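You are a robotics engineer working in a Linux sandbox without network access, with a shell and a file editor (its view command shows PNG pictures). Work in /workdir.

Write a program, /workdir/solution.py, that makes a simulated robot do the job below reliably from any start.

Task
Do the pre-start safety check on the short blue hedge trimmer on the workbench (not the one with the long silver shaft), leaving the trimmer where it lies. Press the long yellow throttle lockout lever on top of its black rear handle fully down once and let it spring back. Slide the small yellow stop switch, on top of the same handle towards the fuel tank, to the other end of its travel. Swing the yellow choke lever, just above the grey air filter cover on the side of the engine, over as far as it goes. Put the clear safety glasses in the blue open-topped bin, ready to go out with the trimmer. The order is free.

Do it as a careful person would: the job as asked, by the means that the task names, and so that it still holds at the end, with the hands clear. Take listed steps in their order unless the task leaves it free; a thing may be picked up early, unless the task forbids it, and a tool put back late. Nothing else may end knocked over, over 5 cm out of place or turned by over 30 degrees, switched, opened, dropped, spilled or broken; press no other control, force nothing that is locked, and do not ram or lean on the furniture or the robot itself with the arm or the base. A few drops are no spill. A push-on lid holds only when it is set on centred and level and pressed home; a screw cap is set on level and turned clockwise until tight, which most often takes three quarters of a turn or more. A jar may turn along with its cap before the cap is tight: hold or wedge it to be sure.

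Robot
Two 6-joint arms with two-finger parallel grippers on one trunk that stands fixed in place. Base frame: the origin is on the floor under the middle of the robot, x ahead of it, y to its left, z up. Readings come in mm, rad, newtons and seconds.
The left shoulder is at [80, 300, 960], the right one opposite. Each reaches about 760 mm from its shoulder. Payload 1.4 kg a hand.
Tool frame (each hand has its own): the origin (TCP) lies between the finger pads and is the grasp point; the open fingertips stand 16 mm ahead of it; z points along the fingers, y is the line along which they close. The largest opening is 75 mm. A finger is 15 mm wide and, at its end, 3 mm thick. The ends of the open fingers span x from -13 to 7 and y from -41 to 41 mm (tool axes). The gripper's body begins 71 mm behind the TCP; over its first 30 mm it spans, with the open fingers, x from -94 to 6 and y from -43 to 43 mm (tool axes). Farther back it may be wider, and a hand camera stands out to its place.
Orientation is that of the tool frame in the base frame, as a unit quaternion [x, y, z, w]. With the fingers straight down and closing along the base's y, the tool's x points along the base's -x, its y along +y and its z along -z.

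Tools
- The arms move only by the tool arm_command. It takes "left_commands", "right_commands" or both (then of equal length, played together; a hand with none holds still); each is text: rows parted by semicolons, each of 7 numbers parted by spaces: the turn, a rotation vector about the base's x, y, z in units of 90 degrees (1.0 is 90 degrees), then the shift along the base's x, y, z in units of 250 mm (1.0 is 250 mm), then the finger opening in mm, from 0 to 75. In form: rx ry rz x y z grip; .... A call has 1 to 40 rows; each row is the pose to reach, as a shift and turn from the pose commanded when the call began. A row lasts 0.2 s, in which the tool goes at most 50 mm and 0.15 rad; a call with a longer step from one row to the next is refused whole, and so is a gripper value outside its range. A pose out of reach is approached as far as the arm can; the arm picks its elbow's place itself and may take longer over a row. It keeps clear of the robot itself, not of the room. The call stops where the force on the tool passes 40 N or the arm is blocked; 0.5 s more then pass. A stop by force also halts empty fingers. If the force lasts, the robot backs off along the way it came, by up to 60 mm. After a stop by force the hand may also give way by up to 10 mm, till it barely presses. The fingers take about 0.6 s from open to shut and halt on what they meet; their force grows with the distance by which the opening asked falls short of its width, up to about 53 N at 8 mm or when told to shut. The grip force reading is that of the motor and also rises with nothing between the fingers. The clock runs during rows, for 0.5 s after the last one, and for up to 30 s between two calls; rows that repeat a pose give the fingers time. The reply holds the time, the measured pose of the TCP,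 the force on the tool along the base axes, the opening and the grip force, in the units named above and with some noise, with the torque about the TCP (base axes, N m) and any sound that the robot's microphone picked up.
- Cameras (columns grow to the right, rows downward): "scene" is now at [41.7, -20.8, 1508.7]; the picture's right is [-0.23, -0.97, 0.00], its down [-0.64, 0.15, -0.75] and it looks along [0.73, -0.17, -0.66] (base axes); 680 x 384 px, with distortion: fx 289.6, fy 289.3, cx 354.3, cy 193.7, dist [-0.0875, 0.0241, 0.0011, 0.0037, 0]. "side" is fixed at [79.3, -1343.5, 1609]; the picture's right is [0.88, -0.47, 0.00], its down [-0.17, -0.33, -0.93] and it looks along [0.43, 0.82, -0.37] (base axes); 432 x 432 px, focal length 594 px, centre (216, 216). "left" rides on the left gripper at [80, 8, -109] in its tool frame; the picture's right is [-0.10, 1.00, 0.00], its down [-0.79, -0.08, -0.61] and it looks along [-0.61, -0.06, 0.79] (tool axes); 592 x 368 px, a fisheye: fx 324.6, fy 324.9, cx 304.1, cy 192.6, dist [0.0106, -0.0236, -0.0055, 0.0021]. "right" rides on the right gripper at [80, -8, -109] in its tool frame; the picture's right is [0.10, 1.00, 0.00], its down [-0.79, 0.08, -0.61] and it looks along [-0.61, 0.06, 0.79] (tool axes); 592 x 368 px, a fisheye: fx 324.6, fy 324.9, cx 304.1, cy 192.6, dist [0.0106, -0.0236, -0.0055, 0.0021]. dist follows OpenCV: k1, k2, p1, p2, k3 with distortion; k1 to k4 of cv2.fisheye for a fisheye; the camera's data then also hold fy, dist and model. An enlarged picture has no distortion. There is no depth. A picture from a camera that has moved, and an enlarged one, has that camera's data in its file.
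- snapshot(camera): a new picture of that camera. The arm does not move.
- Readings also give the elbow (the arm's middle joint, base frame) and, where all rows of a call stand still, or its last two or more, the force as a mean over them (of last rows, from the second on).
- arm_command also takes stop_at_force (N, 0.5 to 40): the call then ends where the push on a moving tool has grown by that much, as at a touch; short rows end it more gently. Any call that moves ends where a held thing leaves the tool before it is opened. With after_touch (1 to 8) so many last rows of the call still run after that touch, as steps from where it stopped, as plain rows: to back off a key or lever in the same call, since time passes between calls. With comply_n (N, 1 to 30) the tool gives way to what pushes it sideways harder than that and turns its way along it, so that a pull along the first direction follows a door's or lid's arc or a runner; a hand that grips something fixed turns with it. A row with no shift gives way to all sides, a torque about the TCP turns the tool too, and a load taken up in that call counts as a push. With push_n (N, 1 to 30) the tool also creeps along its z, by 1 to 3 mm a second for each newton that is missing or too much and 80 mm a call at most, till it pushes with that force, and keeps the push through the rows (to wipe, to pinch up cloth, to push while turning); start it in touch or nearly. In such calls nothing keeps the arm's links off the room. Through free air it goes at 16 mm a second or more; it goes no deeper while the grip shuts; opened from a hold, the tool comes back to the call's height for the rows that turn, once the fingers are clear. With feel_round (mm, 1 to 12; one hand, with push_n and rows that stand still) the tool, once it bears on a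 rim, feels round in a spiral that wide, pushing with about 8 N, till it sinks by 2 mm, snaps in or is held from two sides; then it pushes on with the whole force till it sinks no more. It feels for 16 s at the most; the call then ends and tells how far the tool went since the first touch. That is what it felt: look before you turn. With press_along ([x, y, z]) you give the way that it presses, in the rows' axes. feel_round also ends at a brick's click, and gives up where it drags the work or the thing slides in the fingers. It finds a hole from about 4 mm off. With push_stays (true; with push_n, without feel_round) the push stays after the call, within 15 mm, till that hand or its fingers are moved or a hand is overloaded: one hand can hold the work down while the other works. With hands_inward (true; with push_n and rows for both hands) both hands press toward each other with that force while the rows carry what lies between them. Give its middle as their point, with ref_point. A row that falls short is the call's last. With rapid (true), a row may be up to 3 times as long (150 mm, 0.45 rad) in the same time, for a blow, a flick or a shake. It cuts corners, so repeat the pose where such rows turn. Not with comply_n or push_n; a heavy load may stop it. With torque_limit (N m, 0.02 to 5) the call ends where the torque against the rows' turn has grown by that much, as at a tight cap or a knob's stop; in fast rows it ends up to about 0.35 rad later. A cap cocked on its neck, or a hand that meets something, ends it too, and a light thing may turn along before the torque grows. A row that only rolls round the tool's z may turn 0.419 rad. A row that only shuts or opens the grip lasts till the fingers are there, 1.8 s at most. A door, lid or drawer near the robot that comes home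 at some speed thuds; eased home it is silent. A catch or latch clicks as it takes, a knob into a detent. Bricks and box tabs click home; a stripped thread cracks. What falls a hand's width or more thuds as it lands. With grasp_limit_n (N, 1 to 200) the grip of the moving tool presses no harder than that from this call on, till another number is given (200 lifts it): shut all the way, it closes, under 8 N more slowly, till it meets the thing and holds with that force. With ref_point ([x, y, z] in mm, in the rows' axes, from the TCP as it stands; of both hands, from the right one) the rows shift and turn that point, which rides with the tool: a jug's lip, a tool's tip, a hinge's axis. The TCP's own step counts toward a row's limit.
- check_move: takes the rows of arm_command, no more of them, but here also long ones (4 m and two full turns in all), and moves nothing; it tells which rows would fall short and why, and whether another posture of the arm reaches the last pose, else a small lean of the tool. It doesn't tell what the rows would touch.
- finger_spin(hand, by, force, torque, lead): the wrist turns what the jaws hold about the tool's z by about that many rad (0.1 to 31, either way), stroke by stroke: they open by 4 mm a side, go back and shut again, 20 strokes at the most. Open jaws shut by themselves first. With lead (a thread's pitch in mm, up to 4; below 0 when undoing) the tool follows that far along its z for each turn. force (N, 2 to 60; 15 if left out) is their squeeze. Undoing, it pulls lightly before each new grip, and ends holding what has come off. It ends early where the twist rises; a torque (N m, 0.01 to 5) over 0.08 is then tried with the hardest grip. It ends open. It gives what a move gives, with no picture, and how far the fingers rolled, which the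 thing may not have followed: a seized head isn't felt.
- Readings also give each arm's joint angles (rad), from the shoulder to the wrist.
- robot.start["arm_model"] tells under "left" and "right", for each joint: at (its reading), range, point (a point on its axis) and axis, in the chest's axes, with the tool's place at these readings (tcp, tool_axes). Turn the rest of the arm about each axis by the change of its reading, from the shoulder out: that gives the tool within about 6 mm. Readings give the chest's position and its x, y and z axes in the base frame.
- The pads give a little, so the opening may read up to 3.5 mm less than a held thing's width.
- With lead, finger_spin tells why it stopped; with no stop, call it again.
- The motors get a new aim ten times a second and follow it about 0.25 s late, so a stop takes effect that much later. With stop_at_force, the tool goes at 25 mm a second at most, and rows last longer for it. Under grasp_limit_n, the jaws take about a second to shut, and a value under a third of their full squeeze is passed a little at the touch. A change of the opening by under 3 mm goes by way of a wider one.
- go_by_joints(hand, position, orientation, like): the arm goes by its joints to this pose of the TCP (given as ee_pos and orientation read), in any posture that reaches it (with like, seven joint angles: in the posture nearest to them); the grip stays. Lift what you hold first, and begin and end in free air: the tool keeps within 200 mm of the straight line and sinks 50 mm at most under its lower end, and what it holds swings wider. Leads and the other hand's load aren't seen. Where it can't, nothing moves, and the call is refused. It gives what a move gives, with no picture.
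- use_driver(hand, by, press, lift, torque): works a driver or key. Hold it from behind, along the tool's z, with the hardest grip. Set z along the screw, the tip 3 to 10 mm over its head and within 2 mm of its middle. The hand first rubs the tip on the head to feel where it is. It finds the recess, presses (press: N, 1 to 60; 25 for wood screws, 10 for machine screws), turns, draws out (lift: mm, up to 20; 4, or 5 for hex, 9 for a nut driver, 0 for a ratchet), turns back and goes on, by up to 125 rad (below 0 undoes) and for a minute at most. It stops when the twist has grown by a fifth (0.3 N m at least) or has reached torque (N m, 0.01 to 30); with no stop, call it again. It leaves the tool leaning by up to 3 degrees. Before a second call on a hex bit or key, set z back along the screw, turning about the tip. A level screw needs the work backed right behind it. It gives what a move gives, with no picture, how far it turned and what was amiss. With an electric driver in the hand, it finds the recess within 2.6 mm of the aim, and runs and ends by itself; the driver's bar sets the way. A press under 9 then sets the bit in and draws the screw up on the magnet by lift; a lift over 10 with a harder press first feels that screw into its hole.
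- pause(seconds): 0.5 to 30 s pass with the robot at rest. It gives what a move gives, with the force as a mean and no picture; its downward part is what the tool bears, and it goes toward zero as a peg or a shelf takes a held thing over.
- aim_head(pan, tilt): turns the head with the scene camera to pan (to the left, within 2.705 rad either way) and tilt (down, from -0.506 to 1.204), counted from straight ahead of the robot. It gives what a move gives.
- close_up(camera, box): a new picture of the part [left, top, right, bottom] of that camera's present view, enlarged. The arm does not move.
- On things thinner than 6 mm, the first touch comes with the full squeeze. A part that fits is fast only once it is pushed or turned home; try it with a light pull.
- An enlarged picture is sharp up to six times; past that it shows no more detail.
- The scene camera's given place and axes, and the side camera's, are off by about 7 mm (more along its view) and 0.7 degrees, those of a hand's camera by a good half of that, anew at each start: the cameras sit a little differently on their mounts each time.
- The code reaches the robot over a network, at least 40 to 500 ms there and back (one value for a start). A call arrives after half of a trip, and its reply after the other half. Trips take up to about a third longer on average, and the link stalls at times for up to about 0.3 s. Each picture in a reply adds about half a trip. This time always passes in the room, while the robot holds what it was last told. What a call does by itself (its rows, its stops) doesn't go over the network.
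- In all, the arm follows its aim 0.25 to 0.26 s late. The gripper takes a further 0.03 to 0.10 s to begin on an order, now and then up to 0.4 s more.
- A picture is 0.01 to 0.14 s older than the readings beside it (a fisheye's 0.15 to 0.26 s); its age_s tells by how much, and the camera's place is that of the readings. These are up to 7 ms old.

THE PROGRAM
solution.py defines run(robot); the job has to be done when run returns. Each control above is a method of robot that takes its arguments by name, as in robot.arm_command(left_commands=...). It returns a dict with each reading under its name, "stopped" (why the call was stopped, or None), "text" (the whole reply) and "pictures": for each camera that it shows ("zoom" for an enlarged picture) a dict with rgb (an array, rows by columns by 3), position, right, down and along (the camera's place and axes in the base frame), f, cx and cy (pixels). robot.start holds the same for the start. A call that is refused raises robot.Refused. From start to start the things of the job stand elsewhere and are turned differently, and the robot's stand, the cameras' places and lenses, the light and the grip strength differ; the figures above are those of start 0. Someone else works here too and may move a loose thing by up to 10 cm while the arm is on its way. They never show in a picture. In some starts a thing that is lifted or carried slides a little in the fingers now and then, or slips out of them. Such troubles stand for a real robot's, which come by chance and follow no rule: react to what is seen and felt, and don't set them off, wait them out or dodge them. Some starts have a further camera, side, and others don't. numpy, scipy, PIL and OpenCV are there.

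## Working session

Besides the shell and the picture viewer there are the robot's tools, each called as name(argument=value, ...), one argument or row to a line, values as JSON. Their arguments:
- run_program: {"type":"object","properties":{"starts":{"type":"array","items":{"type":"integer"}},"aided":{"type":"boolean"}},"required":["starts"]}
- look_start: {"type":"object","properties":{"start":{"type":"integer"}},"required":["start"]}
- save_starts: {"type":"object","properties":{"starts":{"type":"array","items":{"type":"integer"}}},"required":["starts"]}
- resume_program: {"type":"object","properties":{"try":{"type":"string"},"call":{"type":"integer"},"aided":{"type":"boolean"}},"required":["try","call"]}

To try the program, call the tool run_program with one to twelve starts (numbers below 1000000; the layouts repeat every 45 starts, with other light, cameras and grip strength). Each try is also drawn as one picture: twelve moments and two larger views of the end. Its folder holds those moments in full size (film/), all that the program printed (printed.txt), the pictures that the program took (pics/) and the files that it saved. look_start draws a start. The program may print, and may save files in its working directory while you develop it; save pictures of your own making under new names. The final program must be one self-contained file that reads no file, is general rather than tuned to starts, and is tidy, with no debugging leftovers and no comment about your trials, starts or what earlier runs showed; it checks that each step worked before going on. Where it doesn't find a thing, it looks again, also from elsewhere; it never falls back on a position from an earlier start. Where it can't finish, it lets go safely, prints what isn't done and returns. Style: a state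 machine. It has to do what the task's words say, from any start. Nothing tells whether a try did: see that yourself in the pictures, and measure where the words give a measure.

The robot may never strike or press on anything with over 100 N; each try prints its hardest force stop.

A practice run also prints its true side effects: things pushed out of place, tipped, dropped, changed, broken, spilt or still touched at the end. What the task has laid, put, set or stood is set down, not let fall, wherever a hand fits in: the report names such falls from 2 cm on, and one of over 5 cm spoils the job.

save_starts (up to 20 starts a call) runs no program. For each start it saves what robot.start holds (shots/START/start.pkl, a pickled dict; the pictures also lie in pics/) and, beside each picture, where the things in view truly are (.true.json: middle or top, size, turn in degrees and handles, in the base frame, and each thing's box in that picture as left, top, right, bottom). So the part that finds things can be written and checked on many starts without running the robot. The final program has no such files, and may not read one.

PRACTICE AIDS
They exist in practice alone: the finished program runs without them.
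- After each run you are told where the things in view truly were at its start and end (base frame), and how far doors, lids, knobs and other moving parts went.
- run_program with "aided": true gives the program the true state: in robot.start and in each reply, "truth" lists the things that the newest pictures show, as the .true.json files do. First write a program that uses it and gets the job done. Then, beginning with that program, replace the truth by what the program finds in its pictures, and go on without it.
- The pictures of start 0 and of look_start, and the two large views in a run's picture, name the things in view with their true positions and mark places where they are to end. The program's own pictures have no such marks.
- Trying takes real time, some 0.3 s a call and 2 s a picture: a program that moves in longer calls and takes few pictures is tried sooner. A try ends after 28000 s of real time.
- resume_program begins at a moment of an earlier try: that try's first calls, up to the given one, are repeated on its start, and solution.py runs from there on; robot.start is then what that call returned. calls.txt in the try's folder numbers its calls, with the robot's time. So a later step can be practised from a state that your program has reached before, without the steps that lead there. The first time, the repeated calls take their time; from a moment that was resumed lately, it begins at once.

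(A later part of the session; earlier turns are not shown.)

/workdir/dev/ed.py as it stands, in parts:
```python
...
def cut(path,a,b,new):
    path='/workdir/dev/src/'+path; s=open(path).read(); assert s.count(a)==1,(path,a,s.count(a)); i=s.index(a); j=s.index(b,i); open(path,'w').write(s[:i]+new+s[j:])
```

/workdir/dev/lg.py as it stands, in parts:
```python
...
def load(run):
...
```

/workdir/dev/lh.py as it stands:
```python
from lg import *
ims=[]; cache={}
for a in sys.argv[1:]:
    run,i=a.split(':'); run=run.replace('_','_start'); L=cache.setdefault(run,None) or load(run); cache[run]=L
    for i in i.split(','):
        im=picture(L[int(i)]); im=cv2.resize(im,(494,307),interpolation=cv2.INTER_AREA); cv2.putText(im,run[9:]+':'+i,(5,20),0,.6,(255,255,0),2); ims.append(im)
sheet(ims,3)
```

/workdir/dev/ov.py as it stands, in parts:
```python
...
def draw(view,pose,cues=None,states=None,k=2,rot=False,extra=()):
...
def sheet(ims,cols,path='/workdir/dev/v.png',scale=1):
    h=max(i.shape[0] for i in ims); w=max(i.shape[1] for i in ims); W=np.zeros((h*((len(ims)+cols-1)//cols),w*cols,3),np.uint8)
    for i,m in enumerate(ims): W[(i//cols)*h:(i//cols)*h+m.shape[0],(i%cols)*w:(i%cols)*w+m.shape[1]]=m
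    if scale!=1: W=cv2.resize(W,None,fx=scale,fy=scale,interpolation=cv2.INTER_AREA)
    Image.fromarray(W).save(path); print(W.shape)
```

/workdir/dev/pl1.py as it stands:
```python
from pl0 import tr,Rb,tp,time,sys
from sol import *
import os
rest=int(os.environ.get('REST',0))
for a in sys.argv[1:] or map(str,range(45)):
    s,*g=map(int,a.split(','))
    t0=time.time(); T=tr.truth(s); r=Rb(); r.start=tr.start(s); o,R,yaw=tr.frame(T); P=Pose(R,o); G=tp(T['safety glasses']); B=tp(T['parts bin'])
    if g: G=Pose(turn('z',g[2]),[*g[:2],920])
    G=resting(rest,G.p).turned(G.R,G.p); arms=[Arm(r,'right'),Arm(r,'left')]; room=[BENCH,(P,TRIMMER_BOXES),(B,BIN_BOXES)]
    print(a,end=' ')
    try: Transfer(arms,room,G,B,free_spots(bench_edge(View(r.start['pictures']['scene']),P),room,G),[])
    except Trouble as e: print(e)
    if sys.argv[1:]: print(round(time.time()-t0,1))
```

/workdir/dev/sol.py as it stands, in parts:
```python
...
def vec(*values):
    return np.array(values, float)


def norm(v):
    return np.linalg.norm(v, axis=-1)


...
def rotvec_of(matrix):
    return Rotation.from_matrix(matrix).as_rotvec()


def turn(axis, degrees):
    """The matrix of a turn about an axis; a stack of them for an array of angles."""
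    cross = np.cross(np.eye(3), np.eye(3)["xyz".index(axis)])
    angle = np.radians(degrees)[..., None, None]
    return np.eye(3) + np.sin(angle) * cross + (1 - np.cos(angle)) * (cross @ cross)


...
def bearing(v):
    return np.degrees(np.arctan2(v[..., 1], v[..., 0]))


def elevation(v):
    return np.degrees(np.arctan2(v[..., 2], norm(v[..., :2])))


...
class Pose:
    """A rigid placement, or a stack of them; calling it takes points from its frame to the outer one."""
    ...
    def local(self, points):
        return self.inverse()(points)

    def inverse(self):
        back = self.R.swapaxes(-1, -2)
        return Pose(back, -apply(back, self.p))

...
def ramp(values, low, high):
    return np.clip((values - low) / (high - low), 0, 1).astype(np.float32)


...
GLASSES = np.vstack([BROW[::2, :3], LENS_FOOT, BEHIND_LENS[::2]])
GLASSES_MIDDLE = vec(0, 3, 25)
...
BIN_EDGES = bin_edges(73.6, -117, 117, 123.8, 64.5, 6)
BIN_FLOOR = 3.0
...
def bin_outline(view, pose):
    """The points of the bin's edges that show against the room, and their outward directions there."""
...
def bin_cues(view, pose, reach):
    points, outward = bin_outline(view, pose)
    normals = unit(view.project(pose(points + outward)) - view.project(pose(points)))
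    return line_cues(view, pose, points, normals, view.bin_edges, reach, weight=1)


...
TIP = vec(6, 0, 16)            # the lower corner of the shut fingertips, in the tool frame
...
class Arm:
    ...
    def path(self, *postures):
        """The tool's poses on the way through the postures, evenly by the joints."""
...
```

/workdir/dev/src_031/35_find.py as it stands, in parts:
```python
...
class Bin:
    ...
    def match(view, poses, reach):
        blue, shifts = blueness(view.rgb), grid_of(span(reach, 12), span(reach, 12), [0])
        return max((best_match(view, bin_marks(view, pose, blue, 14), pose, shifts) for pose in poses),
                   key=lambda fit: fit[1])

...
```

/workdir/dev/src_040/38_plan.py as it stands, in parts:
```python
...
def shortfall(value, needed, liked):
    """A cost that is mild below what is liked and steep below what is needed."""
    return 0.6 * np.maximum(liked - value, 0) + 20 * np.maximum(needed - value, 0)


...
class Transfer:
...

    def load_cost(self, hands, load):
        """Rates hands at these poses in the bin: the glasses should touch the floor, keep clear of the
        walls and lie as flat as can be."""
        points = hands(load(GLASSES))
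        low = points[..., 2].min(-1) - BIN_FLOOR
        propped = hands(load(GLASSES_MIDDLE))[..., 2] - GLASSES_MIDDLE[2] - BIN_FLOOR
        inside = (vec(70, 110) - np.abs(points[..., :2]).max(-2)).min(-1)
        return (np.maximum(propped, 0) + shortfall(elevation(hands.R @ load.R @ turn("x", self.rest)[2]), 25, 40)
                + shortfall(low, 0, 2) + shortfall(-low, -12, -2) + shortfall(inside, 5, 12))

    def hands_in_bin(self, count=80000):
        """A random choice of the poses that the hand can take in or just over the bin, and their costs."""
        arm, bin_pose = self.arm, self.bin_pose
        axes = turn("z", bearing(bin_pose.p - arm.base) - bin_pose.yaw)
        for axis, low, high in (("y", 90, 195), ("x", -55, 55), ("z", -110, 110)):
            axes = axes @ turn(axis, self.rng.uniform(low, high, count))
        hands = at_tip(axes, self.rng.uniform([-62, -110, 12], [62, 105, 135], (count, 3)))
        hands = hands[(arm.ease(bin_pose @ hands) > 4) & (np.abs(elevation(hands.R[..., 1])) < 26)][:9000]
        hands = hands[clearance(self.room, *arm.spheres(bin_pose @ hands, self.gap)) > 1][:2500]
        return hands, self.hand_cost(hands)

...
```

run_program(
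  starts=[227,241,251],
  aided=true,
)

```text
start 227: the program ran to its end; ended at 113 s after 64 calls; force stops 0; side effects: trimmer lockout was not taken as far as it goes; trimmer choke was not taken as far as it goes; picture: runs/047_start227/film.png
truly, at the start (base frame, mm): short hedge trimmer throttle lockout lever middle [690.0, 310.0, 1046.0], turned to -0.0 degrees (shut 0.0, open 9.0); short hedge trimmer stop switch middle [690.0, 251.0, 1065.0], slid to -0.0 (shut 0.0, open 11.0); short hedge trimmer choke lever middle [628.0, 39.0, 1065.0], turned to 0.0 degrees (shut 0.0, open 45.0); safety glasses middle [541.0, -123.0, 941.0], turned 93.0 degrees; parts bin middle [599.0, -405.0, 982.0], turned -40.0 degrees; safety glasses left temple middle [510.0, -130.0, 947.0], turned to -0.0 degrees (shut 0.0, open 88.0); safety glasses right temple middle [517.0, -120.0, 947.0], turned to -0.0 degrees (shut 0.0, open 88.0); short hedge trimmer throttle trigger middle [690.0, 272.0, 1012.0], turned to -0.0 degrees (shut 0.0, open 22.0); short hedge trimmer primer bulb middle [632.0, 98.0, 995.0], slid to -0.0 (shut 0.0, open 6.0); short hedge trimmer filter cover knob middle [586.0, 45.0, 1023.0], turned to 0.0 degrees (shut 0.0, open 90.0); short hedge trimmer air filter cover middle [601.0, 45.0, 1024.0], turned to 0.0 degrees (shut 0.0, open 100.0); short hedge trimmer fuel cap middle [690.0, 170.0, 1062.0], turned -90.0 degrees; short hedge trimmer starter handle middle [645.0, 135.0, 1123.0], slid to -0.0 (shut 0.0, open 450.0); short hedge trimmer middle [692.0, 126.0, 1024.0], turned -90.0 degrees; short hedge trimmer spark plug boot middle [655.0, -30.0, 1036.0], turned to -0.0 degrees (shut 0.0, open 38.0)
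truly, at the end (base frame, mm): short hedge trimmer throttle lockout lever middle [690.0, 310.0, 1046.0], turned to -0.0 degrees (shut 0.0, open 9.0); short hedge trimmer stop switch middle [690.0, 251.0, 1065.0], slid to -0.0 (shut 0.0, open 11.0); short hedge trimmer choke lever middle [628.0, 39.0, 1065.0], turned to 0.0 degrees (shut 0.0, open 45.0); safety glasses middle [591.0, -373.0, 945.0], turned -99.0 degrees; parts bin middle [599.0, -405.0, 982.0], turned -39.0 degrees
truly, parts that move: short hedge trimmer throttle lockout lever turns from 0 (shut) to 9 (open) degrees: -0 at the start, -0 to -0 on the way, -0 at the end; short hedge trimmer stop switch slides from 0 (shut) to 11 (open) mm: -0 at the start, -0 to -0 on the way, -0 at the end; short hedge trimmer choke lever turns from 0 (shut) to 45 (open) degrees: 0 at the start, 0 to 0 on the way, 0 at the end; safety glasses left temple turns from 0 (shut) to 88 (open) degrees: -0 at the start, -0 to 2.6 on the way, 0.8 at the end; safety glasses right temple turns from 0 (shut) to 88 (open) degrees: -0 at the start, -0 to 2.7 on the way, -0 at the end; short hedge trimmer throttle trigger turns from 0 (shut) to 22 (open) degrees: -0 at the start, -0 to -0 on the way, -0 at the end; short hedge trimmer primer bulb slides from 0 (shut) to 6 (open) mm: -0 at the start, -0 to -0 on the way, -0 at the end; short hedge trimmer filter cover knob turns from 0 (shut) to 90 (open) degrees: 0 at the start, 0 to 0 on the way, 0 at the end
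Trouble: the glasses could not be recognised from the hand.
The whole job is done.

start 241: the program ran to its end; ended at 118 s after 65 calls; force stops 0; side effects: trimmer lockout was not taken as far as it goes; trimmer choke was not taken as far as it goes; picture: runs/047_start241/film.png
truly, at the start (base frame, mm): short hedge trimmer throttle lockout lever middle [540.0, 234.0, 1046.0], turned to -0.0 degrees (shut 0.0, open 9.0); short hedge trimmer stop switch middle [540.0, 175.0, 1065.0], slid to -0.0 (shut 0.0, open 11.0); short hedge trimmer choke lever middle [478.0, -37.0, 1065.0], turned to 0.0 degrees (shut 0.0, open 45.0); safety glasses middle [411.0, -216.0, 941.0], turned -90.0 degrees; parts bin middle [533.0, -445.0, 982.0], turned -116.0 degrees; short hedge trimmer throttle trigger middle [540.0, 196.0, 1012.0], turned to -0.0 degrees (shut 0.0, open 22.0); short hedge trimmer fuel cap middle [540.0, 94.0, 1062.0], turned -90.0 degrees; short hedge trimmer starter handle middle [495.0, 59.0, 1123.0], slid to -0.0 (shut 0.0, open 450.0); safety glasses right temple middle [435.0, -220.0, 947.0], turned to -0.0 degrees (shut 0.0, open 88.0); short hedge trimmer primer bulb middle [482.0, 22.0, 995.0], slid to -0.0 (shut 0.0, open 6.0); safety glasses left temple middle [442.0, -211.0, 947.0], turned to -0.0 degrees (shut 0.0, open 88.0); short hedge trimmer filter cover knob middle [436.0, -31.0, 1023.0], turned to 0.0 degrees (shut 0.0, open 90.0); short hedge trimmer air filter cover middle [451.0, -31.0, 1024.0], turned to 0.0 degrees (shut 0.0, open 100.0); short hedge trimmer middle [542.0, 50.0, 1024.0], turned -90.0 degrees; short hedge trimmer spark plug boot middle [505.0, -106.0, 1036.0], turned to -0.0 degrees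 (shut 0.0, open 38.0)
truly, at the end (base frame, mm): short hedge trimmer throttle lockout lever middle [540.0, 234.0, 1046.0], turned to -0.0 degrees (shut 0.0, open 9.0); short hedge trimmer stop switch middle [540.0, 175.0, 1065.0], slid to -0.0 (shut 0.0, open 11.0); short hedge trimmer choke lever middle [478.0, -37.0, 1065.0], turned to 0.0 degrees (shut 0.0, open 45.0); safety glasses middle [560.0, -430.0, 945.0], turned 167.0 degrees; parts bin middle [533.0, -445.0, 982.0], turned -116.0 degrees
truly, parts that move: short hedge trimmer throttle lockout lever turns from 0 (shut) to 9 (open) degrees: -0 at the start, -0 to -0 on the way, -0 at the end; short hedge trimmer stop switch slides from 0 (shut) to 11 (open) mm: -0 at the start, -0 to -0 on the way, -0 at the end; short hedge trimmer choke lever turns from 0 (shut) to 45 (open) degrees: 0 at the start, 0 to 0 on the way, 0 at the end; short hedge trimmer throttle trigger turns from 0 (shut) to 22 (open) degrees: -0 at the start, -0 to -0 on the way, -0 at the end; short hedge trimmer starter handle slides from 0 (shut) to 450 (open) mm: -0 at the start, -0 to -0 on the way, -0 at the end; safety glasses right temple turns from 0 (shut) to 88 (open) degrees: -0 at the start, -0 to 0.7 on the way, -0 at the end; short hedge trimmer primer bulb slides from 0 (shut) to 6 (open) mm: -0 at the start, -0 to -0 on the way, -0 at the end; safety glasses left temple turns from 0 (shut) to 88 (open) degrees: -0 at the start, -0 to 0.1 on the way, -0 at the end
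Trouble: the glasses could not be recognised from the hand.
The whole job is done.

start 251: the program ran to its end; ended at 118 s after 64 calls; force stops 0; side effects: trimmer lockout was not taken as far as it goes; trimmer choke was not taken as far as it goes; picture: runs/047_start251/film.png
truly, at the start (base frame, mm): short hedge trimmer throttle lockout lever middle [590.0, 224.0, 1046.0], turned to -0.0 degrees (shut 0.0, open 9.0); short hedge trimmer stop switch middle [590.0, 165.0, 1065.0], slid to -0.0 (shut 0.0, open 11.0); short hedge trimmer choke lever middle [528.0, -47.0, 1065.0], turned to 0.0 degrees (shut 0.0, open 45.0); safety glasses middle [413.0, -95.0, 941.0], turned 59.0 degrees; parts bin middle [576.0, -458.0, 982.0], turned -84.0 degrees; safety glasses left temple middle [385.0, -83.0, 947.0], turned to -0.0 degrees (shut 0.0, open 88.0); safety glasses right temple middle [395.0, -79.0, 947.0], turned to 0.0 degrees (shut 0.0, open 88.0); short hedge trimmer throttle trigger middle [590.0, 186.0, 1012.0], turned to -0.0 degrees (shut 0.0, open 22.0); short hedge trimmer spark plug boot middle [555.0, -116.0, 1036.0], turned to -0.0 degrees (shut 0.0, open 38.0); short hedge trimmer filter cover knob middle [486.0, -41.0, 1023.0], turned to 0.0 degrees (shut 0.0, open 90.0); short hedge trimmer air filter cover middle [501.0, -41.0, 1024.0], turned to 0.0 degrees (shut 0.0, open 100.0); short hedge trimmer primer bulb middle [532.0, 12.0, 995.0], slid to -0.0 (shut 0.0, open 6.0); short hedge trimmer fuel cap middle [590.0, 84.0, 1062.0], turned -90.0 degrees; short hedge trimmer middle [592.0, 40.0, 1024.0], turned -90.0 degrees; short hedge trimmer starter handle middle [545.0, 49.0, 1123.0], slid to -0.0 (shut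 0.0, open 450.0)
truly, at the end (base frame, mm): short hedge trimmer throttle lockout lever middle [590.0, 224.0, 1046.0], turned to -0.0 degrees (shut 0.0, open 9.0); short hedge trimmer stop switch middle [590.0, 165.0, 1065.0], slid to -0.0 (shut 0.0, open 11.0); short hedge trimmer choke lever middle [528.0, -47.0, 1065.0], turned to 0.0 degrees (shut 0.0, open 45.0); safety glasses middle [548.0, -449.0, 945.0], turned -165.0 degrees; parts bin middle [576.0, -458.0, 982.0], turned -84.0 degrees
truly, parts that move: short hedge trimmer throttle lockout lever turns from 0 (shut) to 9 (open) degrees: -0 at the start, -0 to -0 on the way, -0 at the end; short hedge trimmer stop switch slides from 0 (shut) to 11 (open) mm: -0 at the start, -0 to -0 on the way, -0 at the end; short hedge trimmer choke lever turns from 0 (shut) to 45 (open) degrees: 0 at the start, 0 to 0 on the way, 0 at the end; safety glasses left temple turns from 0 (shut) to 88 (open) degrees: -0 at the start, -0 to -0 on the way, -0 at the end; safety glasses right temple turns from 0 (shut) to 88 (open) degrees: 0 at the start, 0 to 0 on the way, 0 at the end; short hedge trimmer throttle trigger turns from 0 (shut) to 22 (open) degrees: -0 at the start, -0 to -0 on the way, -0 at the end; short hedge trimmer spark plug boot turns from 0 (shut) to 38 (open) degrees: -0 at the start, -0 to -0 on the way, -0 at the end; short hedge trimmer filter cover knob turns from 0 (shut) to 90 (open) degrees: 0 at the start, 0 to 0.2 on the way, 0.2 at the end
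Trouble: the glasses could not be recognised from the hand.
The whole job is done.
```

```bash
cd /workdir/dev; for d in ../runs/047_*; do echo $d; grep -B3 -A1 '^release' $d/notes.txt | grep -v ' L[0-9]* b' | sed 's/  */ /g; s/, (\[[5-8][0-9.]*, -[0-9.]*, 982.*$//' | cut -c1-150; grep 'LOST\|TROUBLE' $d/notes.txt | grep -v 'rest\| up' | head -5; done
```

```text
../runs/047_start227
replan 14 x=9 dip=85 fwd=-10 lean=0 q=None -> fall=40 low=-3 tilt=74 roll=3 clear=3 q=[-33, 52, 43, 74, -70, -73]
release [ 4.9 -1.3 -9.9] 4.4 [-4.8 7.2 -2. ]
[([577.0, -445.0, 995.0], -141.0, 79, [920.0, 1071.0])
 L5 g 0.21 LOST j=4/1 tip=[ 16 -12  56] gap=26
TROUBLE the glasses could not be recognised from the hand
 L18 b 0.40/0.40 LOST j=8/3 tip=[-41 -47 227] gap=4
../runs/047_start241
replan 0 x=1 dip=74 fwd=-9 lean=0 q=None -> fall=40 low=-3 tilt=80 roll=4 clear=15 q=[-14, -4, 128, -6, -1, 6]
release [ 2.9 -1.2 -6.6] 5.0 [-4.7 1.5 0.1]
[([480.0, -419.0, 994.0], 165.0, 76, [919.0, 1069.0])
 L5 g 0.14 LOST j=22/2 tip=[-30 -17  46] gap=26
TROUBLE the glasses could not be recognised from the hand
 L18 b 0.00/0.00 LOST j=0/0 tip=[ -12 -121  232] gap=5
 L21 b 0.66/0.97 LOST j=4/1 tip=[-13 -98 188] gap=5
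../runs/047_start251
replan 16 x=-9 dip=52 fwd=-2 lean=0 q=None -> fall=41 low=-3 tilt=80 roll=-6 clear=1 q=[-37, 28, 80, 66, -41, 108]
release [ -1.3 0.1 -13.2] 4.3 [-7.2 5.8 1.5]
[([502.0, -451.0, 995.0], -145.0, 81, [920.0, 1070.0])
 L5 g 0.27 LOST j=20/1 tip=[ -1 -14  44] gap=26
TROUBLE the glasses could not be recognised from the hand
```

```bash
cd /workdir/dev; cat lg.py | head -12; python3 - <<'E'
from lg import *
for s in (227,241,251):
    L=load(f'047_start{s}')
    for i in (3,4,5):
        print(s,i,[(t['centre'],t.get('yaw')) for t in L[i]['truth'] if t['name']=='safety glasses'],end=' ')
    print()
E
python3 pl1.py > plA.txt 2>&1 & 
sleep 200; tail -2 plA.txt; nproc
```

```text
from ov import *
import pickle,sys
def load(run):
    L=[]
    import glob
    for path in sorted(glob.glob(f'/workdir/runs/{run}/log*.pkl')):
      with open(path,'rb') as f:
        while True:
            try: L.append(pickle.load(f))
            except EOFError: break
    if isinstance(L[0],list): L=L[0]
    for d in L:
227 3 [([541.0, -123.0, 941.0], 93.0)] 227 4 [([534.0, -175.0, 941.0], 82.0)] 227 5 [([529.0, -208.0, 941.0], 73.0)] 
241 3 [([411.0, -216.0, 941.0], -90.0)] 241 4 [([411.0, -216.0, 941.0], -90.0)] 241 5 [([356.0, -266.0, 941.0], -63.0)] 
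251 3 [([413.0, -95.0, 941.0], 59.0)] 251 4 [([413.0, -95.0, 941.0], 59.0)] 251 5 [([447.0, -51.0, 941.0], 69.0)] 
2
```

```bash
cd /workdir/dev; sleep 100; wc -l plA.txt; tail -1 plA.txt | cut -c1-100; cat > pld.py <<'E'
import re,sys
def rd(f):
    out={};cur=None
    for l in open(f):
        m=re.match(r'([\d,-]+) edge',l)
        if m: cur=m[1]; out[cur]=[0,'']; st=None; S=False
        if l.startswith('staged'): st=l
        if l.startswith('stage '): S=True
        if l.startswith('plan'):
            t=st if S else l
            v=dict(re.findall(r'(x|dip|fall|low|clear|tilt)=(-?\d+)',t))
            out[cur]=[int(v['fall']),('S' if S else '')+l.split()[2]+' x{x} d{dip} f{fall} lo{low} c{clear} t{tilt}'.format(**v)]
        if 'no way' in l: out[cur]=[99,'none']
    return out
R=[rd(f) for f in sys.argv[2:]]
for k in R[-1]:
    if max(r[k][0] for r in R if k in r)>int(sys.argv[1]): print(k,' > '.join(r[k][1] for r in R if k in r))
E
python3 pld.py 8 plA.txt; grep ' g 0\.[5-9].* up' ../runs/043_start256/notes.txt | cut -c1-90 | head -12
```

```text
140 plA.txt
plan 0 93 20 x=49 dip=57 fwd=-20 lean=20 q=[9, 46, 55, 34, -12, -41] -> fall=46 low=11 tilt=57 roll=
4 26 x46 d85 f9 lo0 c4 t22
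5 19 x37 d74 f10 lo0 c4 t17
6 32 x22 d78 f11 lo2 c2 t20
13 32 x22 d84 f11 lo2 c2 t16
15 36 x-12 d84 f28 lo0 c10 t46
23 77 x26 d73 f42 lo12 c2 t51
24 53 x-47 d75 f31 lo4 c2 t50
25 22 x27 d73 f10 lo1 c4 t18
28 60 x-48 d61 f30 lo10 c2 t32
29 30 x26 d79 f12 lo1 c4 t20
30 43 x37 d69 f20 lo2 c2 t31
31 64 x-47 d75 f38 lo11 c2 t49
32 33 x-25 d84 f20 lo0 c9 t34
33 19 x29 d50 f9 lo1 c6 t17
35 21 x45 d90 f10 lo0 c8 t25
36 S68 x19 d54 f15 lo1 c3 t27
44 S93 x45 d90 f30 lo1 c2 t56
 L3 g 0.81 up [-0. -0.  1.] [ 568 -391  917] -103
 L77 g 0.57 up [-0.08  0.07 -0.99] LOST [ 883 -245  961] -4
 L145 g 0.54 up [-0.01 -0.04 -1.  ] LOST [ 797 -249  968] 3
 L147 g 0.67 up [0.03 0.08 1.  ] [ 814 -251  923] 176
 L203 g 0.59 up [0.04 0.1  0.99] LOST [ 845 -251  915] 175
 L205 g 0.56 up [-0.02 -0.06 -1.  ] LOST [ 799 -369  969] 168
 L273 g 0.59 up [ 0.01 -0.05 -1.  ] LOST [ 822 -251  957] 5
 L281 g 0.50 up [-0.03  0.16 -0.99] LOST [772  77 963] -90
 L340 g 0.50 up [0.04 1.   0.03] LOST [ 760 -210  942] 8
 L342 g 0.53 up [-0.01 -0.06 -1.  ] LOST [ 793 -370  971] 168
 L350 g 0.53 up [ 0.02 -0.14  0.99] LOST [783  92 917] 25
 L407 g 0.52 up [-0.01 -0.04 -1.  ] LOST [ 799 -250  967] 5
```

```bash
cd /workdir/dev; cp -r src src_043; python3 - <<'E'
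from ed import *
cut('38_plan.py','    def load_cost(self','    def hands_in_bin(','''    def load_cost(self, hands, load):
        """Rates hands at these poses in the bin: the glasses should keep clear of the walls and lie as flat as
        can be. The more they stand on end, the sooner they must touch the floor, for they may not fall."""
        points = hands(load(GLASSES))
        low = points[..., 2].min(-1) - BIN_FLOOR
        propped = np.maximum(hands(load(GLASSES_MIDDLE))[..., 2] - GLASSES_MIDDLE[2] - BIN_FLOOR - low, 0)
        late = low + np.interp(propped, [5, 30], [-2, 12])
        inside = (vec(70, 110) - np.abs(points[..., :2]).max(-2)).min(-1)
        return (0.6 * propped + shortfall(elevation(hands.R @ load.R @ turn("x", self.rest)[2]), 10, 40)
                + 2.5 * np.maximum(late, 0) + shortfall(late, -2, 0) + shortfall(-low, -12, 100) - 0.6 * (100 + low)
                + shortfall(inside, 5, 12))

''')
E
cat ed.py; sed -n '/def load_cost/,/def hands_in_bin/p' src/38_plan.py
```

```text
def sub(path,a,b):
    path='/workdir/dev/src/'+path; s=open(path).read(); assert s.count(a)==1,(path,a,s.count(a)); open(path,'w').write(s.replace(a,b))
def cut(path,a,b,new):
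    path='/workdir/dev/src/'+path; s=open(path).read(); assert s.count(a)==1,(path,a,s.count(a)); i=s.index(a); j=s.index(b,i); open(path,'w').write(s[:i]+new+s[j:])
    def load_cost(self, hands, load):
        """Rates hands at these poses in the bin: the glasses should keep clear of the walls and lie as flat as
        can be. The more they stand on end, the sooner they must touch the floor, for they may not fall."""
        points = hands(load(GLASSES))
        low = points[..., 2].min(-1) - BIN_FLOOR
        propped = np.maximum(hands(load(GLASSES_MIDDLE))[..., 2] - GLASSES_MIDDLE[2] - BIN_FLOOR - low, 0)
        late = low + np.interp(propped, [5, 30], [-2, 12])
        inside = (vec(70, 110) - np.abs(points[..., :2]).max(-2)).min(-1)
        return (0.6 * propped + shortfall(elevation(hands.R @ load.R @ turn("x", self.rest)[2]), 10, 40)
                + 2.5 * np.maximum(late, 0) + shortfall(late, -2, 0) + shortfall(-low, -12, 100) - 0.6 * (100 + low)
                + shortfall(inside, 5, 12))

    def hands_in_bin(self, count=80000):
```

```bash
cd /workdir/dev; python3 - <<'E'
from ed import *
cut('38_plan.py','    def load_cost(self','    def hands_in_bin(','''    def load_cost(self, hands, load):
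        """Rates hands at these poses in the bin: the glasses should keep clear of the walls and lie as flat as can be.
        The more they stand on end, the longer before that pose they must touch the floor, so that they do not fall."""
        points = hands(load(GLASSES))
        low = points[..., 2].min(-1) - BIN_FLOOR
        propped = np.maximum(hands(load(GLASSES_MIDDLE))[..., 2] - GLASSES_MIDDLE[2] - BIN_FLOOR - low, 0)
        late = low + np.interp(propped, [8, 30], [-2, 12])
        inside = (vec(70, 110) - np.abs(points[..., :2]).max(-2)).min(-1)
        return (0.7 * propped + 0.5 * shortfall(elevation(hands.R @ load.R @ turn("x", self.rest)[2]), 5, 40)
                + shortfall(late, -2, 0) + (0.6 + propped / 16) * np.maximum(late, 0) + shortfall(-low, -12, -12)
                + shortfall(inside, 5, 12))

''')
E
./build.sh; (python3 pl1.py 4 5 6 13 15 23 24 25 28 > plB1.txt &  python3 pl1.py 29 30 31 32 33 35 36 44 38 > plB2.txt; wait); cat plB1.txt plB2.txt > plB.txt; python3 pld.py 0 plA.txt plB.txt
```

```text
4 26 x46 d85 f9 lo0 c4 t22 > 23 x46 d90 f11 lo-1 c7 t28
5 19 x37 d74 f10 lo0 c4 t17 > 16 x37 d74 f11 lo1 c5 t18
6 32 x22 d78 f11 lo2 c2 t20 > 27 x22 d78 f11 lo1 c1 t21
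13 32 x22 d84 f11 lo2 c2 t16 > 28 x23 d90 f12 lo-1 c3 t25
15 36 x-12 d84 f28 lo0 c10 t46 > 32 x-23 d79 f16 lo-8 c5 t50
23 77 x26 d73 f42 lo12 c2 t51 > S90 x45 d85 f28 lo-6 c2 t62
24 53 x-47 d75 f31 lo4 c2 t50 > 75 x46 d80 f32 lo7 c2 t53
25 22 x27 d73 f10 lo1 c4 t18 > 18 x26 d79 f12 lo-0 c5 t22
28 60 x-48 d61 f30 lo10 c2 t32 > S57 x-48 d66 f25 lo3 c2 t37
29 30 x26 d79 f12 lo1 c4 t20 > 26 x25 d84 f13 lo-3 c7 t27
30 43 x37 d69 f20 lo2 c2 t31 > 45 x37 d69 f16 lo-2 c1 t30
31 64 x-47 d75 f38 lo11 c2 t49 > 76 x-46 d80 f33 lo9 c1 t53
32 33 x-25 d84 f20 lo0 c9 t34 > 28 x-24 d90 f15 lo-8 c8 t39
33 19 x29 d50 f9 lo1 c6 t17 > 14 x39 d53 f8 lo2 c9 t15
35 21 x45 d90 f10 lo0 c8 t25 > 18 x45 d90 f11 lo0 c9 t26
36 S68 x19 d54 f15 lo1 c3 t27 > S67 x-43 d75 f16 lo-9 c8 t83
44 S93 x45 d90 f30 lo1 c2 t56 > S89 x44 d85 f19 lo-12 c3 t66
38 13 x-41 d64 f2 lo2 c3 t6 > 10 x-40 d58 f8 lo2 c8 t13
```

```bash
cd /workdir/dev; python3 - <<'E'
from ed import *
cut('38_plan.py','    def load_cost(self','    def hands_in_bin(','''    def load_cost(self, hands, load):
        """Rates hands at these poses in the bin: the glasses should keep clear of the walls and lie as flat as can be.
        The more they stand on end, the longer before that pose they must touch the floor, so that they do not fall."""
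        points = hands(load(GLASSES))
        low = points[..., 2].min(-1) - BIN_FLOOR
        propped = np.maximum(hands(load(GLASSES_MIDDLE))[..., 2] - GLASSES_MIDDLE[2] - BIN_FLOOR - low, 0)
        late = low + np.interp(propped, [8, 30], [-2, 12])
        fall = np.maximum(propped + np.maximum(low, 0) - 10, 0) * ramp(low, -12, 3)
        inside = (vec(70, 110) - np.abs(points[..., :2]).max(-2)).min(-1)
        return (0.6 * propped + 3 * fall + shortfall(late, -2, 0) + np.maximum(late, 0) + shortfall(inside, 5, 12)
                + 0.5 * shortfall(elevation(hands.R @ load.R @ turn("x", self.rest)[2]), 5, 40))

''')
E
./build.sh; (python3 pl1.py 15 23 24 28 13 > plB1.txt &  python3 pl1.py 30 31 32 36 44 > plB2.txt; wait); cat plB1.txt plB2.txt > plB.txt; python3 pld.py 0 plA.txt plB.txt; grep -A3 '^31 \|^24 ' plB.txt | cut -c1-190
```

```text
15 36 x-12 d84 f28 lo0 c10 t46 > 30 x-12 d78 f17 lo-12 c9 t50
23 77 x26 d73 f42 lo12 c2 t51 > S96 x44 d80 f27 lo-11 c2 t79
24 53 x-47 d75 f31 lo4 c2 t50 > 100 x46 d85 f30 lo-4 c3 t64
28 60 x-48 d61 f30 lo10 c2 t32 > S61 x-46 d80 f19 lo-12 c2 t53
13 32 x22 d84 f11 lo2 c2 t16 > 27 x-27 d73 f9 lo2 c3 t14
30 43 x37 d69 f20 lo2 c2 t31 > 57 x26 d73 f15 lo-4 c1 t32
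31 64 x-47 d75 f38 lo11 c2 t49 > 123 x-46 d80 f33 lo9 c1 t52
32 33 x-25 d84 f20 lo0 c9 t34 > 32 x-23 d84 f16 lo-12 c6 t48
36 S68 x19 d54 f15 lo1 c3 t27 > S72 x-15 d72 f16 lo-12 c6 t48
44 S93 x45 d90 f30 lo1 c2 t56 > S92 x44 d80 f24 lo-12 c4 t71
24 edge -224.0 0.21
direct 100 1597
staged 103 x=45 dip=90 fwd=30 lean=0 q=None -> fall=30 low=-4 tilt=68 roll=-15 clear=2 q=[-13, 62, 27, 24, 14, -10]
plan 0 100 14 x=46 dip=85 fwd=32 lean=20 q=[14, 21, 89, 50, 1, 77] -> fall=30 low=-4 tilt=64 roll=-19 clear=3 q=[-13, 62, 27, 23, 23, -11]
--
31 edge -216.0 0.21
direct 123 1666
staged 133 x=-45 dip=85 fwd=32 lean=0 q=None -> fall=32 low=6 tilt=60 roll=3 clear=2 q=[-9, 60, 29, 26, -15, -4]
plan 0 123 15 x=-46 dip=80 fwd=33 lean=20 q=[1, 38, 61, 58, 7, -44] -> fall=33 low=9 tilt=52 roll=2 clear=1 q=[-8, 61, 27, 28, -6, 0]
```

```bash
cd /workdir/dev; grep ' b ' ../runs/043_start249/notes.txt | cut -c1-90; python3 lh.py 043_249:21,24,25,33,34,35
```

```text
 L1 b 0.95/0.86 [ 731 -468  914] -15
 L10 b 0.95/0.83 [ 730 -467  914] -15
 L18 b 0.88/0.76 j=7/3 tip=[-144  -60  123] gap=4
 L21 b watch 0.96/0.52 d=26 False [ 722 -481  920] -21
 L22 b 0.00/0.00 LOST j=0/0 tip=[ -8  57 278] gap=4
 L24 b watch 0.95/0.64 d=26 True [ 720 -480  920] -22
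 L25 b 0.90/0.85 j=13/6 tip=[-141  -27  138] gap=4
 L28 b watch 0.96/0.62 d=3 False [ 721 -480  920] -22
 L29 b 0.00/0.00 LOST j=0/0 tip=[ -1  29 273] gap=4
 L31 b watch 0.96/0.65 d=2 False [ 720 -479  920] -21
 L32 b 0.00/0.00 LOST j=0/0 tip=[  7  28 237] gap=4
 L33 b watch 0.95/0.52 d=4 False [ 722 -480  920] -21
 L34 b 0.78/0.70 j=26/3 tip=[ -1  43 168] gap=4
 L35 b watch 0.94/0.47 d=6 False [ 722 -479  920] -20
 L36 b 0.45/0.00 LOST j=28/0 tip=[  5  56 147] gap=4
 L37 b 0.85/0.94 j=18/3 tip=[-133   -8  166] gap=75
(614, 1482, 3)
```

View /workdir/dev/v.png

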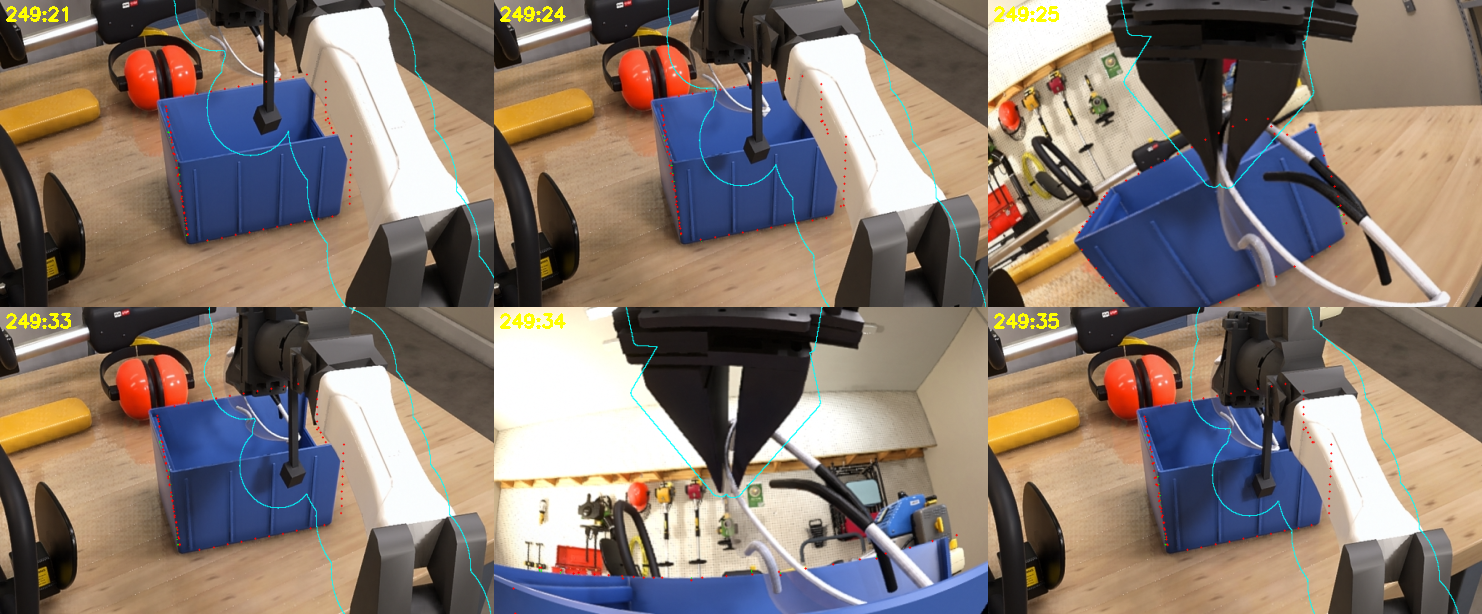

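```bash
cd /workdir/dev; sed -n 12,40p lg.py; cat > be.py <<'E'
from lg import *
import glob,os,re
# error of the glasses' middle in the bin's frame: estimate minus truth, at each hand fit of the bin while laden
def tp(t): return Pose(turn('z',t['yaw']),[*t['centre'][:2],920.])
for d in sorted(sum([glob.glob(f'/workdir/runs/{r}_*') for r in sys.argv[1:]],[])):
    run=os.path.basename(d)
    try: L=load(run)
    except Exception as e: continue
    out=[]; G=None
    for i,e in enumerate(L):
        if not e.get('tool') or not e.get('truth'): continue
        tool=e['tool'] if isinstance(e['tool'],Pose) else Pose(*e['tool']); P=e['pose'] if isinstance(e['pose'],Pose) else Pose(*e['pose'])
        if e['name']=='glasses' and e['gap']<14 and e['found']: G=tool.inverse()@P
        if e['name']=='bin' and e['gap']<14 and G is not None:
            T={t['name']:t for t in e['truth']}
            if 'safety glasses' not in T or 'parts bin' not in T: continue
            B=tp(T['parts bin']); true=B.local(np.array(T['safety glasses']['centre'],float)); g=(tool@G)(vec(0,5.5,21))
            pr=e['prior'] if isinstance(e['prior'],Pose) else Pose(*e['prior'])
            rad=turn('z',B.yaw-bearing(B.p-vec(60,-300,0)))
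            f=lambda X:' '.join(f'{v:.0f}' for v in rad@(X.local(g)-true))
            out.append(f"L{i} z{true[2]:.0f} ({f(pr)})"+(f">({f(P)})" if e['found'] else ''))
    if out: print(run[:3]+run[9:],f'{norm((B.p-vec(60,-300,0))[:2]):.0f}',' '.join(out))
E
python3 be.py 037 038 044 047 2>&1 | cut -c1-260
```

```text
    for d in L:
        v=View.__new__(View); v.__dict__.update(d['view']); v.rgb,v.blind=[cv2.imdecode(a,-1) if a.ndim==1 else a for a in (v.rgb,v.blind)]; v.rgb=v.rgb.astype(np.float32); d['v']=v; d['P']=Pose(*d['pose']); d['T']=d['tool'] and Pose(*d['tool'])
        d['tr']={t['name'].replace('short hedge trimmer ',''):t for t in d.get('truth') or [] if isinstance(t,dict)}
    return L
def picture(d,k=1,P=None):
    v=d['v']; P=P or d['P']; n=d.get('name','trimmer')
    if n=='trimmer': im=draw(v,P,None,d['states'],k=k)
    elif n=='bin': im=draw(v,P,bin_cues(v,P,4),k=k,extra=[(P(bin_outline(v,P)[0]),(255,0,0))])
    else: im=draw(v,P,k=k,extra=[(P(f[0]),(255,0,0)) for f in glasses_features(v,P)])
    b=cv2.resize(v.blind,None,fx=k,fy=k); im[cv2.morphologyEx(b,cv2.MORPH_GRADIENT,np.ones((2,2)))>0]=(0,255,255)
    return im[::-1,::-1].copy() if v.fisheye else im
if __name__=='__main__':
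    L=load(sys.argv[1]); ims=[]
    for i in map(int,sys.argv[2:]):
        im=picture(L[i]); cv2.putText(im,str(i),(5,20),0,.7,(255,255,0),2); ims.append(im)
    sheet(ims,3)
03729 550 L14 z198 (1 3 1)>(-0 3 5) L18 z158 (2 3 7)>(0 6 -2) L20 z121 (2 4 -1)>(0 3 0) L22 z73 (2 2 0)>(-4 3 -1)
03730 646 L8 z169 (-6 16 2)>(-6 7 6) L12 z174 (-4 -0 -0)>(2 9 -1) L14 z136 (1 6 -1)>(2 7 -1) L16 z90 (2 7 -1)>(0 6 -6)
03732 609 L13 z186 (6 -10 -4)>(-1 -8 1) L17 z174 (0 -4 3)>(0 -5 -0) L19 z133 (1 -4 -2)>(0 -7 -2) L21 z86 (-0 -6 -0)>(1 -5 0)
03733 547 L8 z208 (-7 -7 -5)>(-3 -11 -9) L12 z186 (-1 -13 -11)>(8 -4 2) L15 z129 (4 -5 3)>(6 -4 -1) L17 z87 (4 -3 -1)>(5 -5 -1)
03734 556 L8 z196 (-17 2 -3)>(-5 7 0) L12 z165 (0 16 4)>(-7 10 -1) L15 z116 (-4 12 -1)>(-2 17 -1) L18 z72 (2 20 -1)>(-4 24 -1)
03735 538 L14 z158 (-19 23 5)>(6 10 1) L18 z165 (16 14 8)>(4 1 0) L21 z125 (11 4 1)>(4 -1 1) L23 z76 (8 -1 0)>(5 -3 5)
03737 465 L9 z202 (-19 -8 -1)>(8 9 3) L13 z152 (0 12 -8)>(-1 -6 -2) L16 z129 (-7 -5 -2)>(-1 -5 -1)
03739 544 L15 z176 (11 -6 1)>(-4 -10 1) L19 z176 (-6 -1 6)>(-1 -7 -0) L22 z126 (3 -6 -1)>(-1 -8 1) L24 z74 (2 -9 1)>(-2 -11 1)
038134 662 L39 z157 (21 -18 -5)>(11 -5 -1) L43 z234 (-4 4 -8) L46 z179 (0 6 -2) L49 z159 (-0 7 -8) L52 z109 (3 5 -5)>(0 -5 -4)
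038171 695 L30 z156 (-4 -7 18)>(-10 14 4) L34 z217 (-8 12 13) L37 z185 (-10 12 11) L40 z132 (-8 11 10)>(2 -7 1) L43 z93 (5 -4 -0)>(5 -5 3)
03837 465 L15 z212 (-22 -6 -8)>(1 -2 1) L19 z222 (-6 -6 -12)>(1 -5 -4) L22 z167 (-11 -9 -4)>(-3 -4 -4) L25 z119 (-7 -8 -3)>(-0 -5 -3) L27 z74 (-5 -7 -2)>(-3 -5 -3)
03842 465 L8 z210 (3 -3 -7)>(-2 -9 -0) L12 z207 (-10 -9 -5)>(-3 -3 -1) L15 z160 (-10 -1 1)>(-3 -4 1) L18 z109 (-8 -2 2)>(-8 -4 1) L21 z65 (-8 -3 -1)>(-8 -4 -1)
03843 617 L9 z161 (-8 0 17)>(-21 4 -4) L13 z206 (-23 5 -1)>(-12 -3 -7) L16 z170 (4 -7 -8)>(-11 -3 -7) L19 z123 (-11 -14 -5)>(-20 -10 4) L22 z60 (-14 -12 2)>(-21 -14 1)
03845 651 L14 z208 (7 5 -4)>(-6 5 3) L18 z210 (-8 15 0)>(-6 2 -2) L21 z168 (-7 12 -2)>(-5 3 -1) L24 z114 (-5 8 -0)>(-6 3 -0) L27 z66 (-7 6 2)>(-7 2 1)
03885 464 L13 z188 (-2 -4 13) L14 z159 (-6 1 12)>(-14 -1 14) L18 z196 (-20 6 12)>(-12 -7 10) L21 z155 (-16 5 11)>(-7 -4 15) L24 z104 (-10 1 13)>(-5 -5 14) L27 z52 (-7 -3 15)>(-5 -7 15)
044256 696 L8 z108 (-9 3 8)>(-1 5 4) L12 z242 (4 4 8) L15 z189 (3 3 7) L17 z140 (2 6 8)>(10 11 6) L19 z93 (11 8 5)
047227 549 L14 z202 (14 -8 4)>(8 -6 5) L18 z245 (11 -6 4) L21 z208 (11 -7 2)>(13 -2 1) L24 z154 (12 -0 -0)>(12 -1 -1) L26 z114 (10 -1 -2)>(10 -2 -2)
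047241 495 L14 z158 (7 -10 -5)>(0 -6 -1) L18 z246 (2 0 -1) L21 z202 (4 -1 -1) L24 z164 (8 -5 -2)>(10 -9 -2) L26 z114 (8 -7 -3)>(8 -9 -3)
047251 540 L14 z227 (3 17 5)>(-6 3 6) L18 z238 (-7 -0 6)>(-2 -19 15) L21 z194 (0 -28 16)>(-4 -15 18) L24 z135 (-1 -25 17)>(-11 -9 2) L27 z110 (-13 -10 2)>(5 -1 3)
```

```bash
cd /workdir/dev; python3 - <<'E'
from lg import *
L=load('043_start249'); d=L[34]; pr=Pose(*d['prior']); T=d['T']
rad=turn('z',-bearing(pr.p-vec(60,-300,0)))
print((rad@(d['P'](pr.local(T(TIP)))-T(TIP))).round(), np.degrees(rotvec_of(d['P'].R@pr.R.T)).round(1))
def full(P):
    v=d['v']; im=draw(v,P,bin_cues(v,P,4),k=1.5,extra=[(P(BIN_EDGES[:,:3]),(255,255,0)),(P(bin_outline(v,P)[0]),(255,0,0))]); return im[::-1,::-1].copy()
sheet([full(pr),full(d['P'])],2)
E
```

```text
[ 22. -10.  10.] [2.7 0.5 0.2]
(552, 1776, 3)
```

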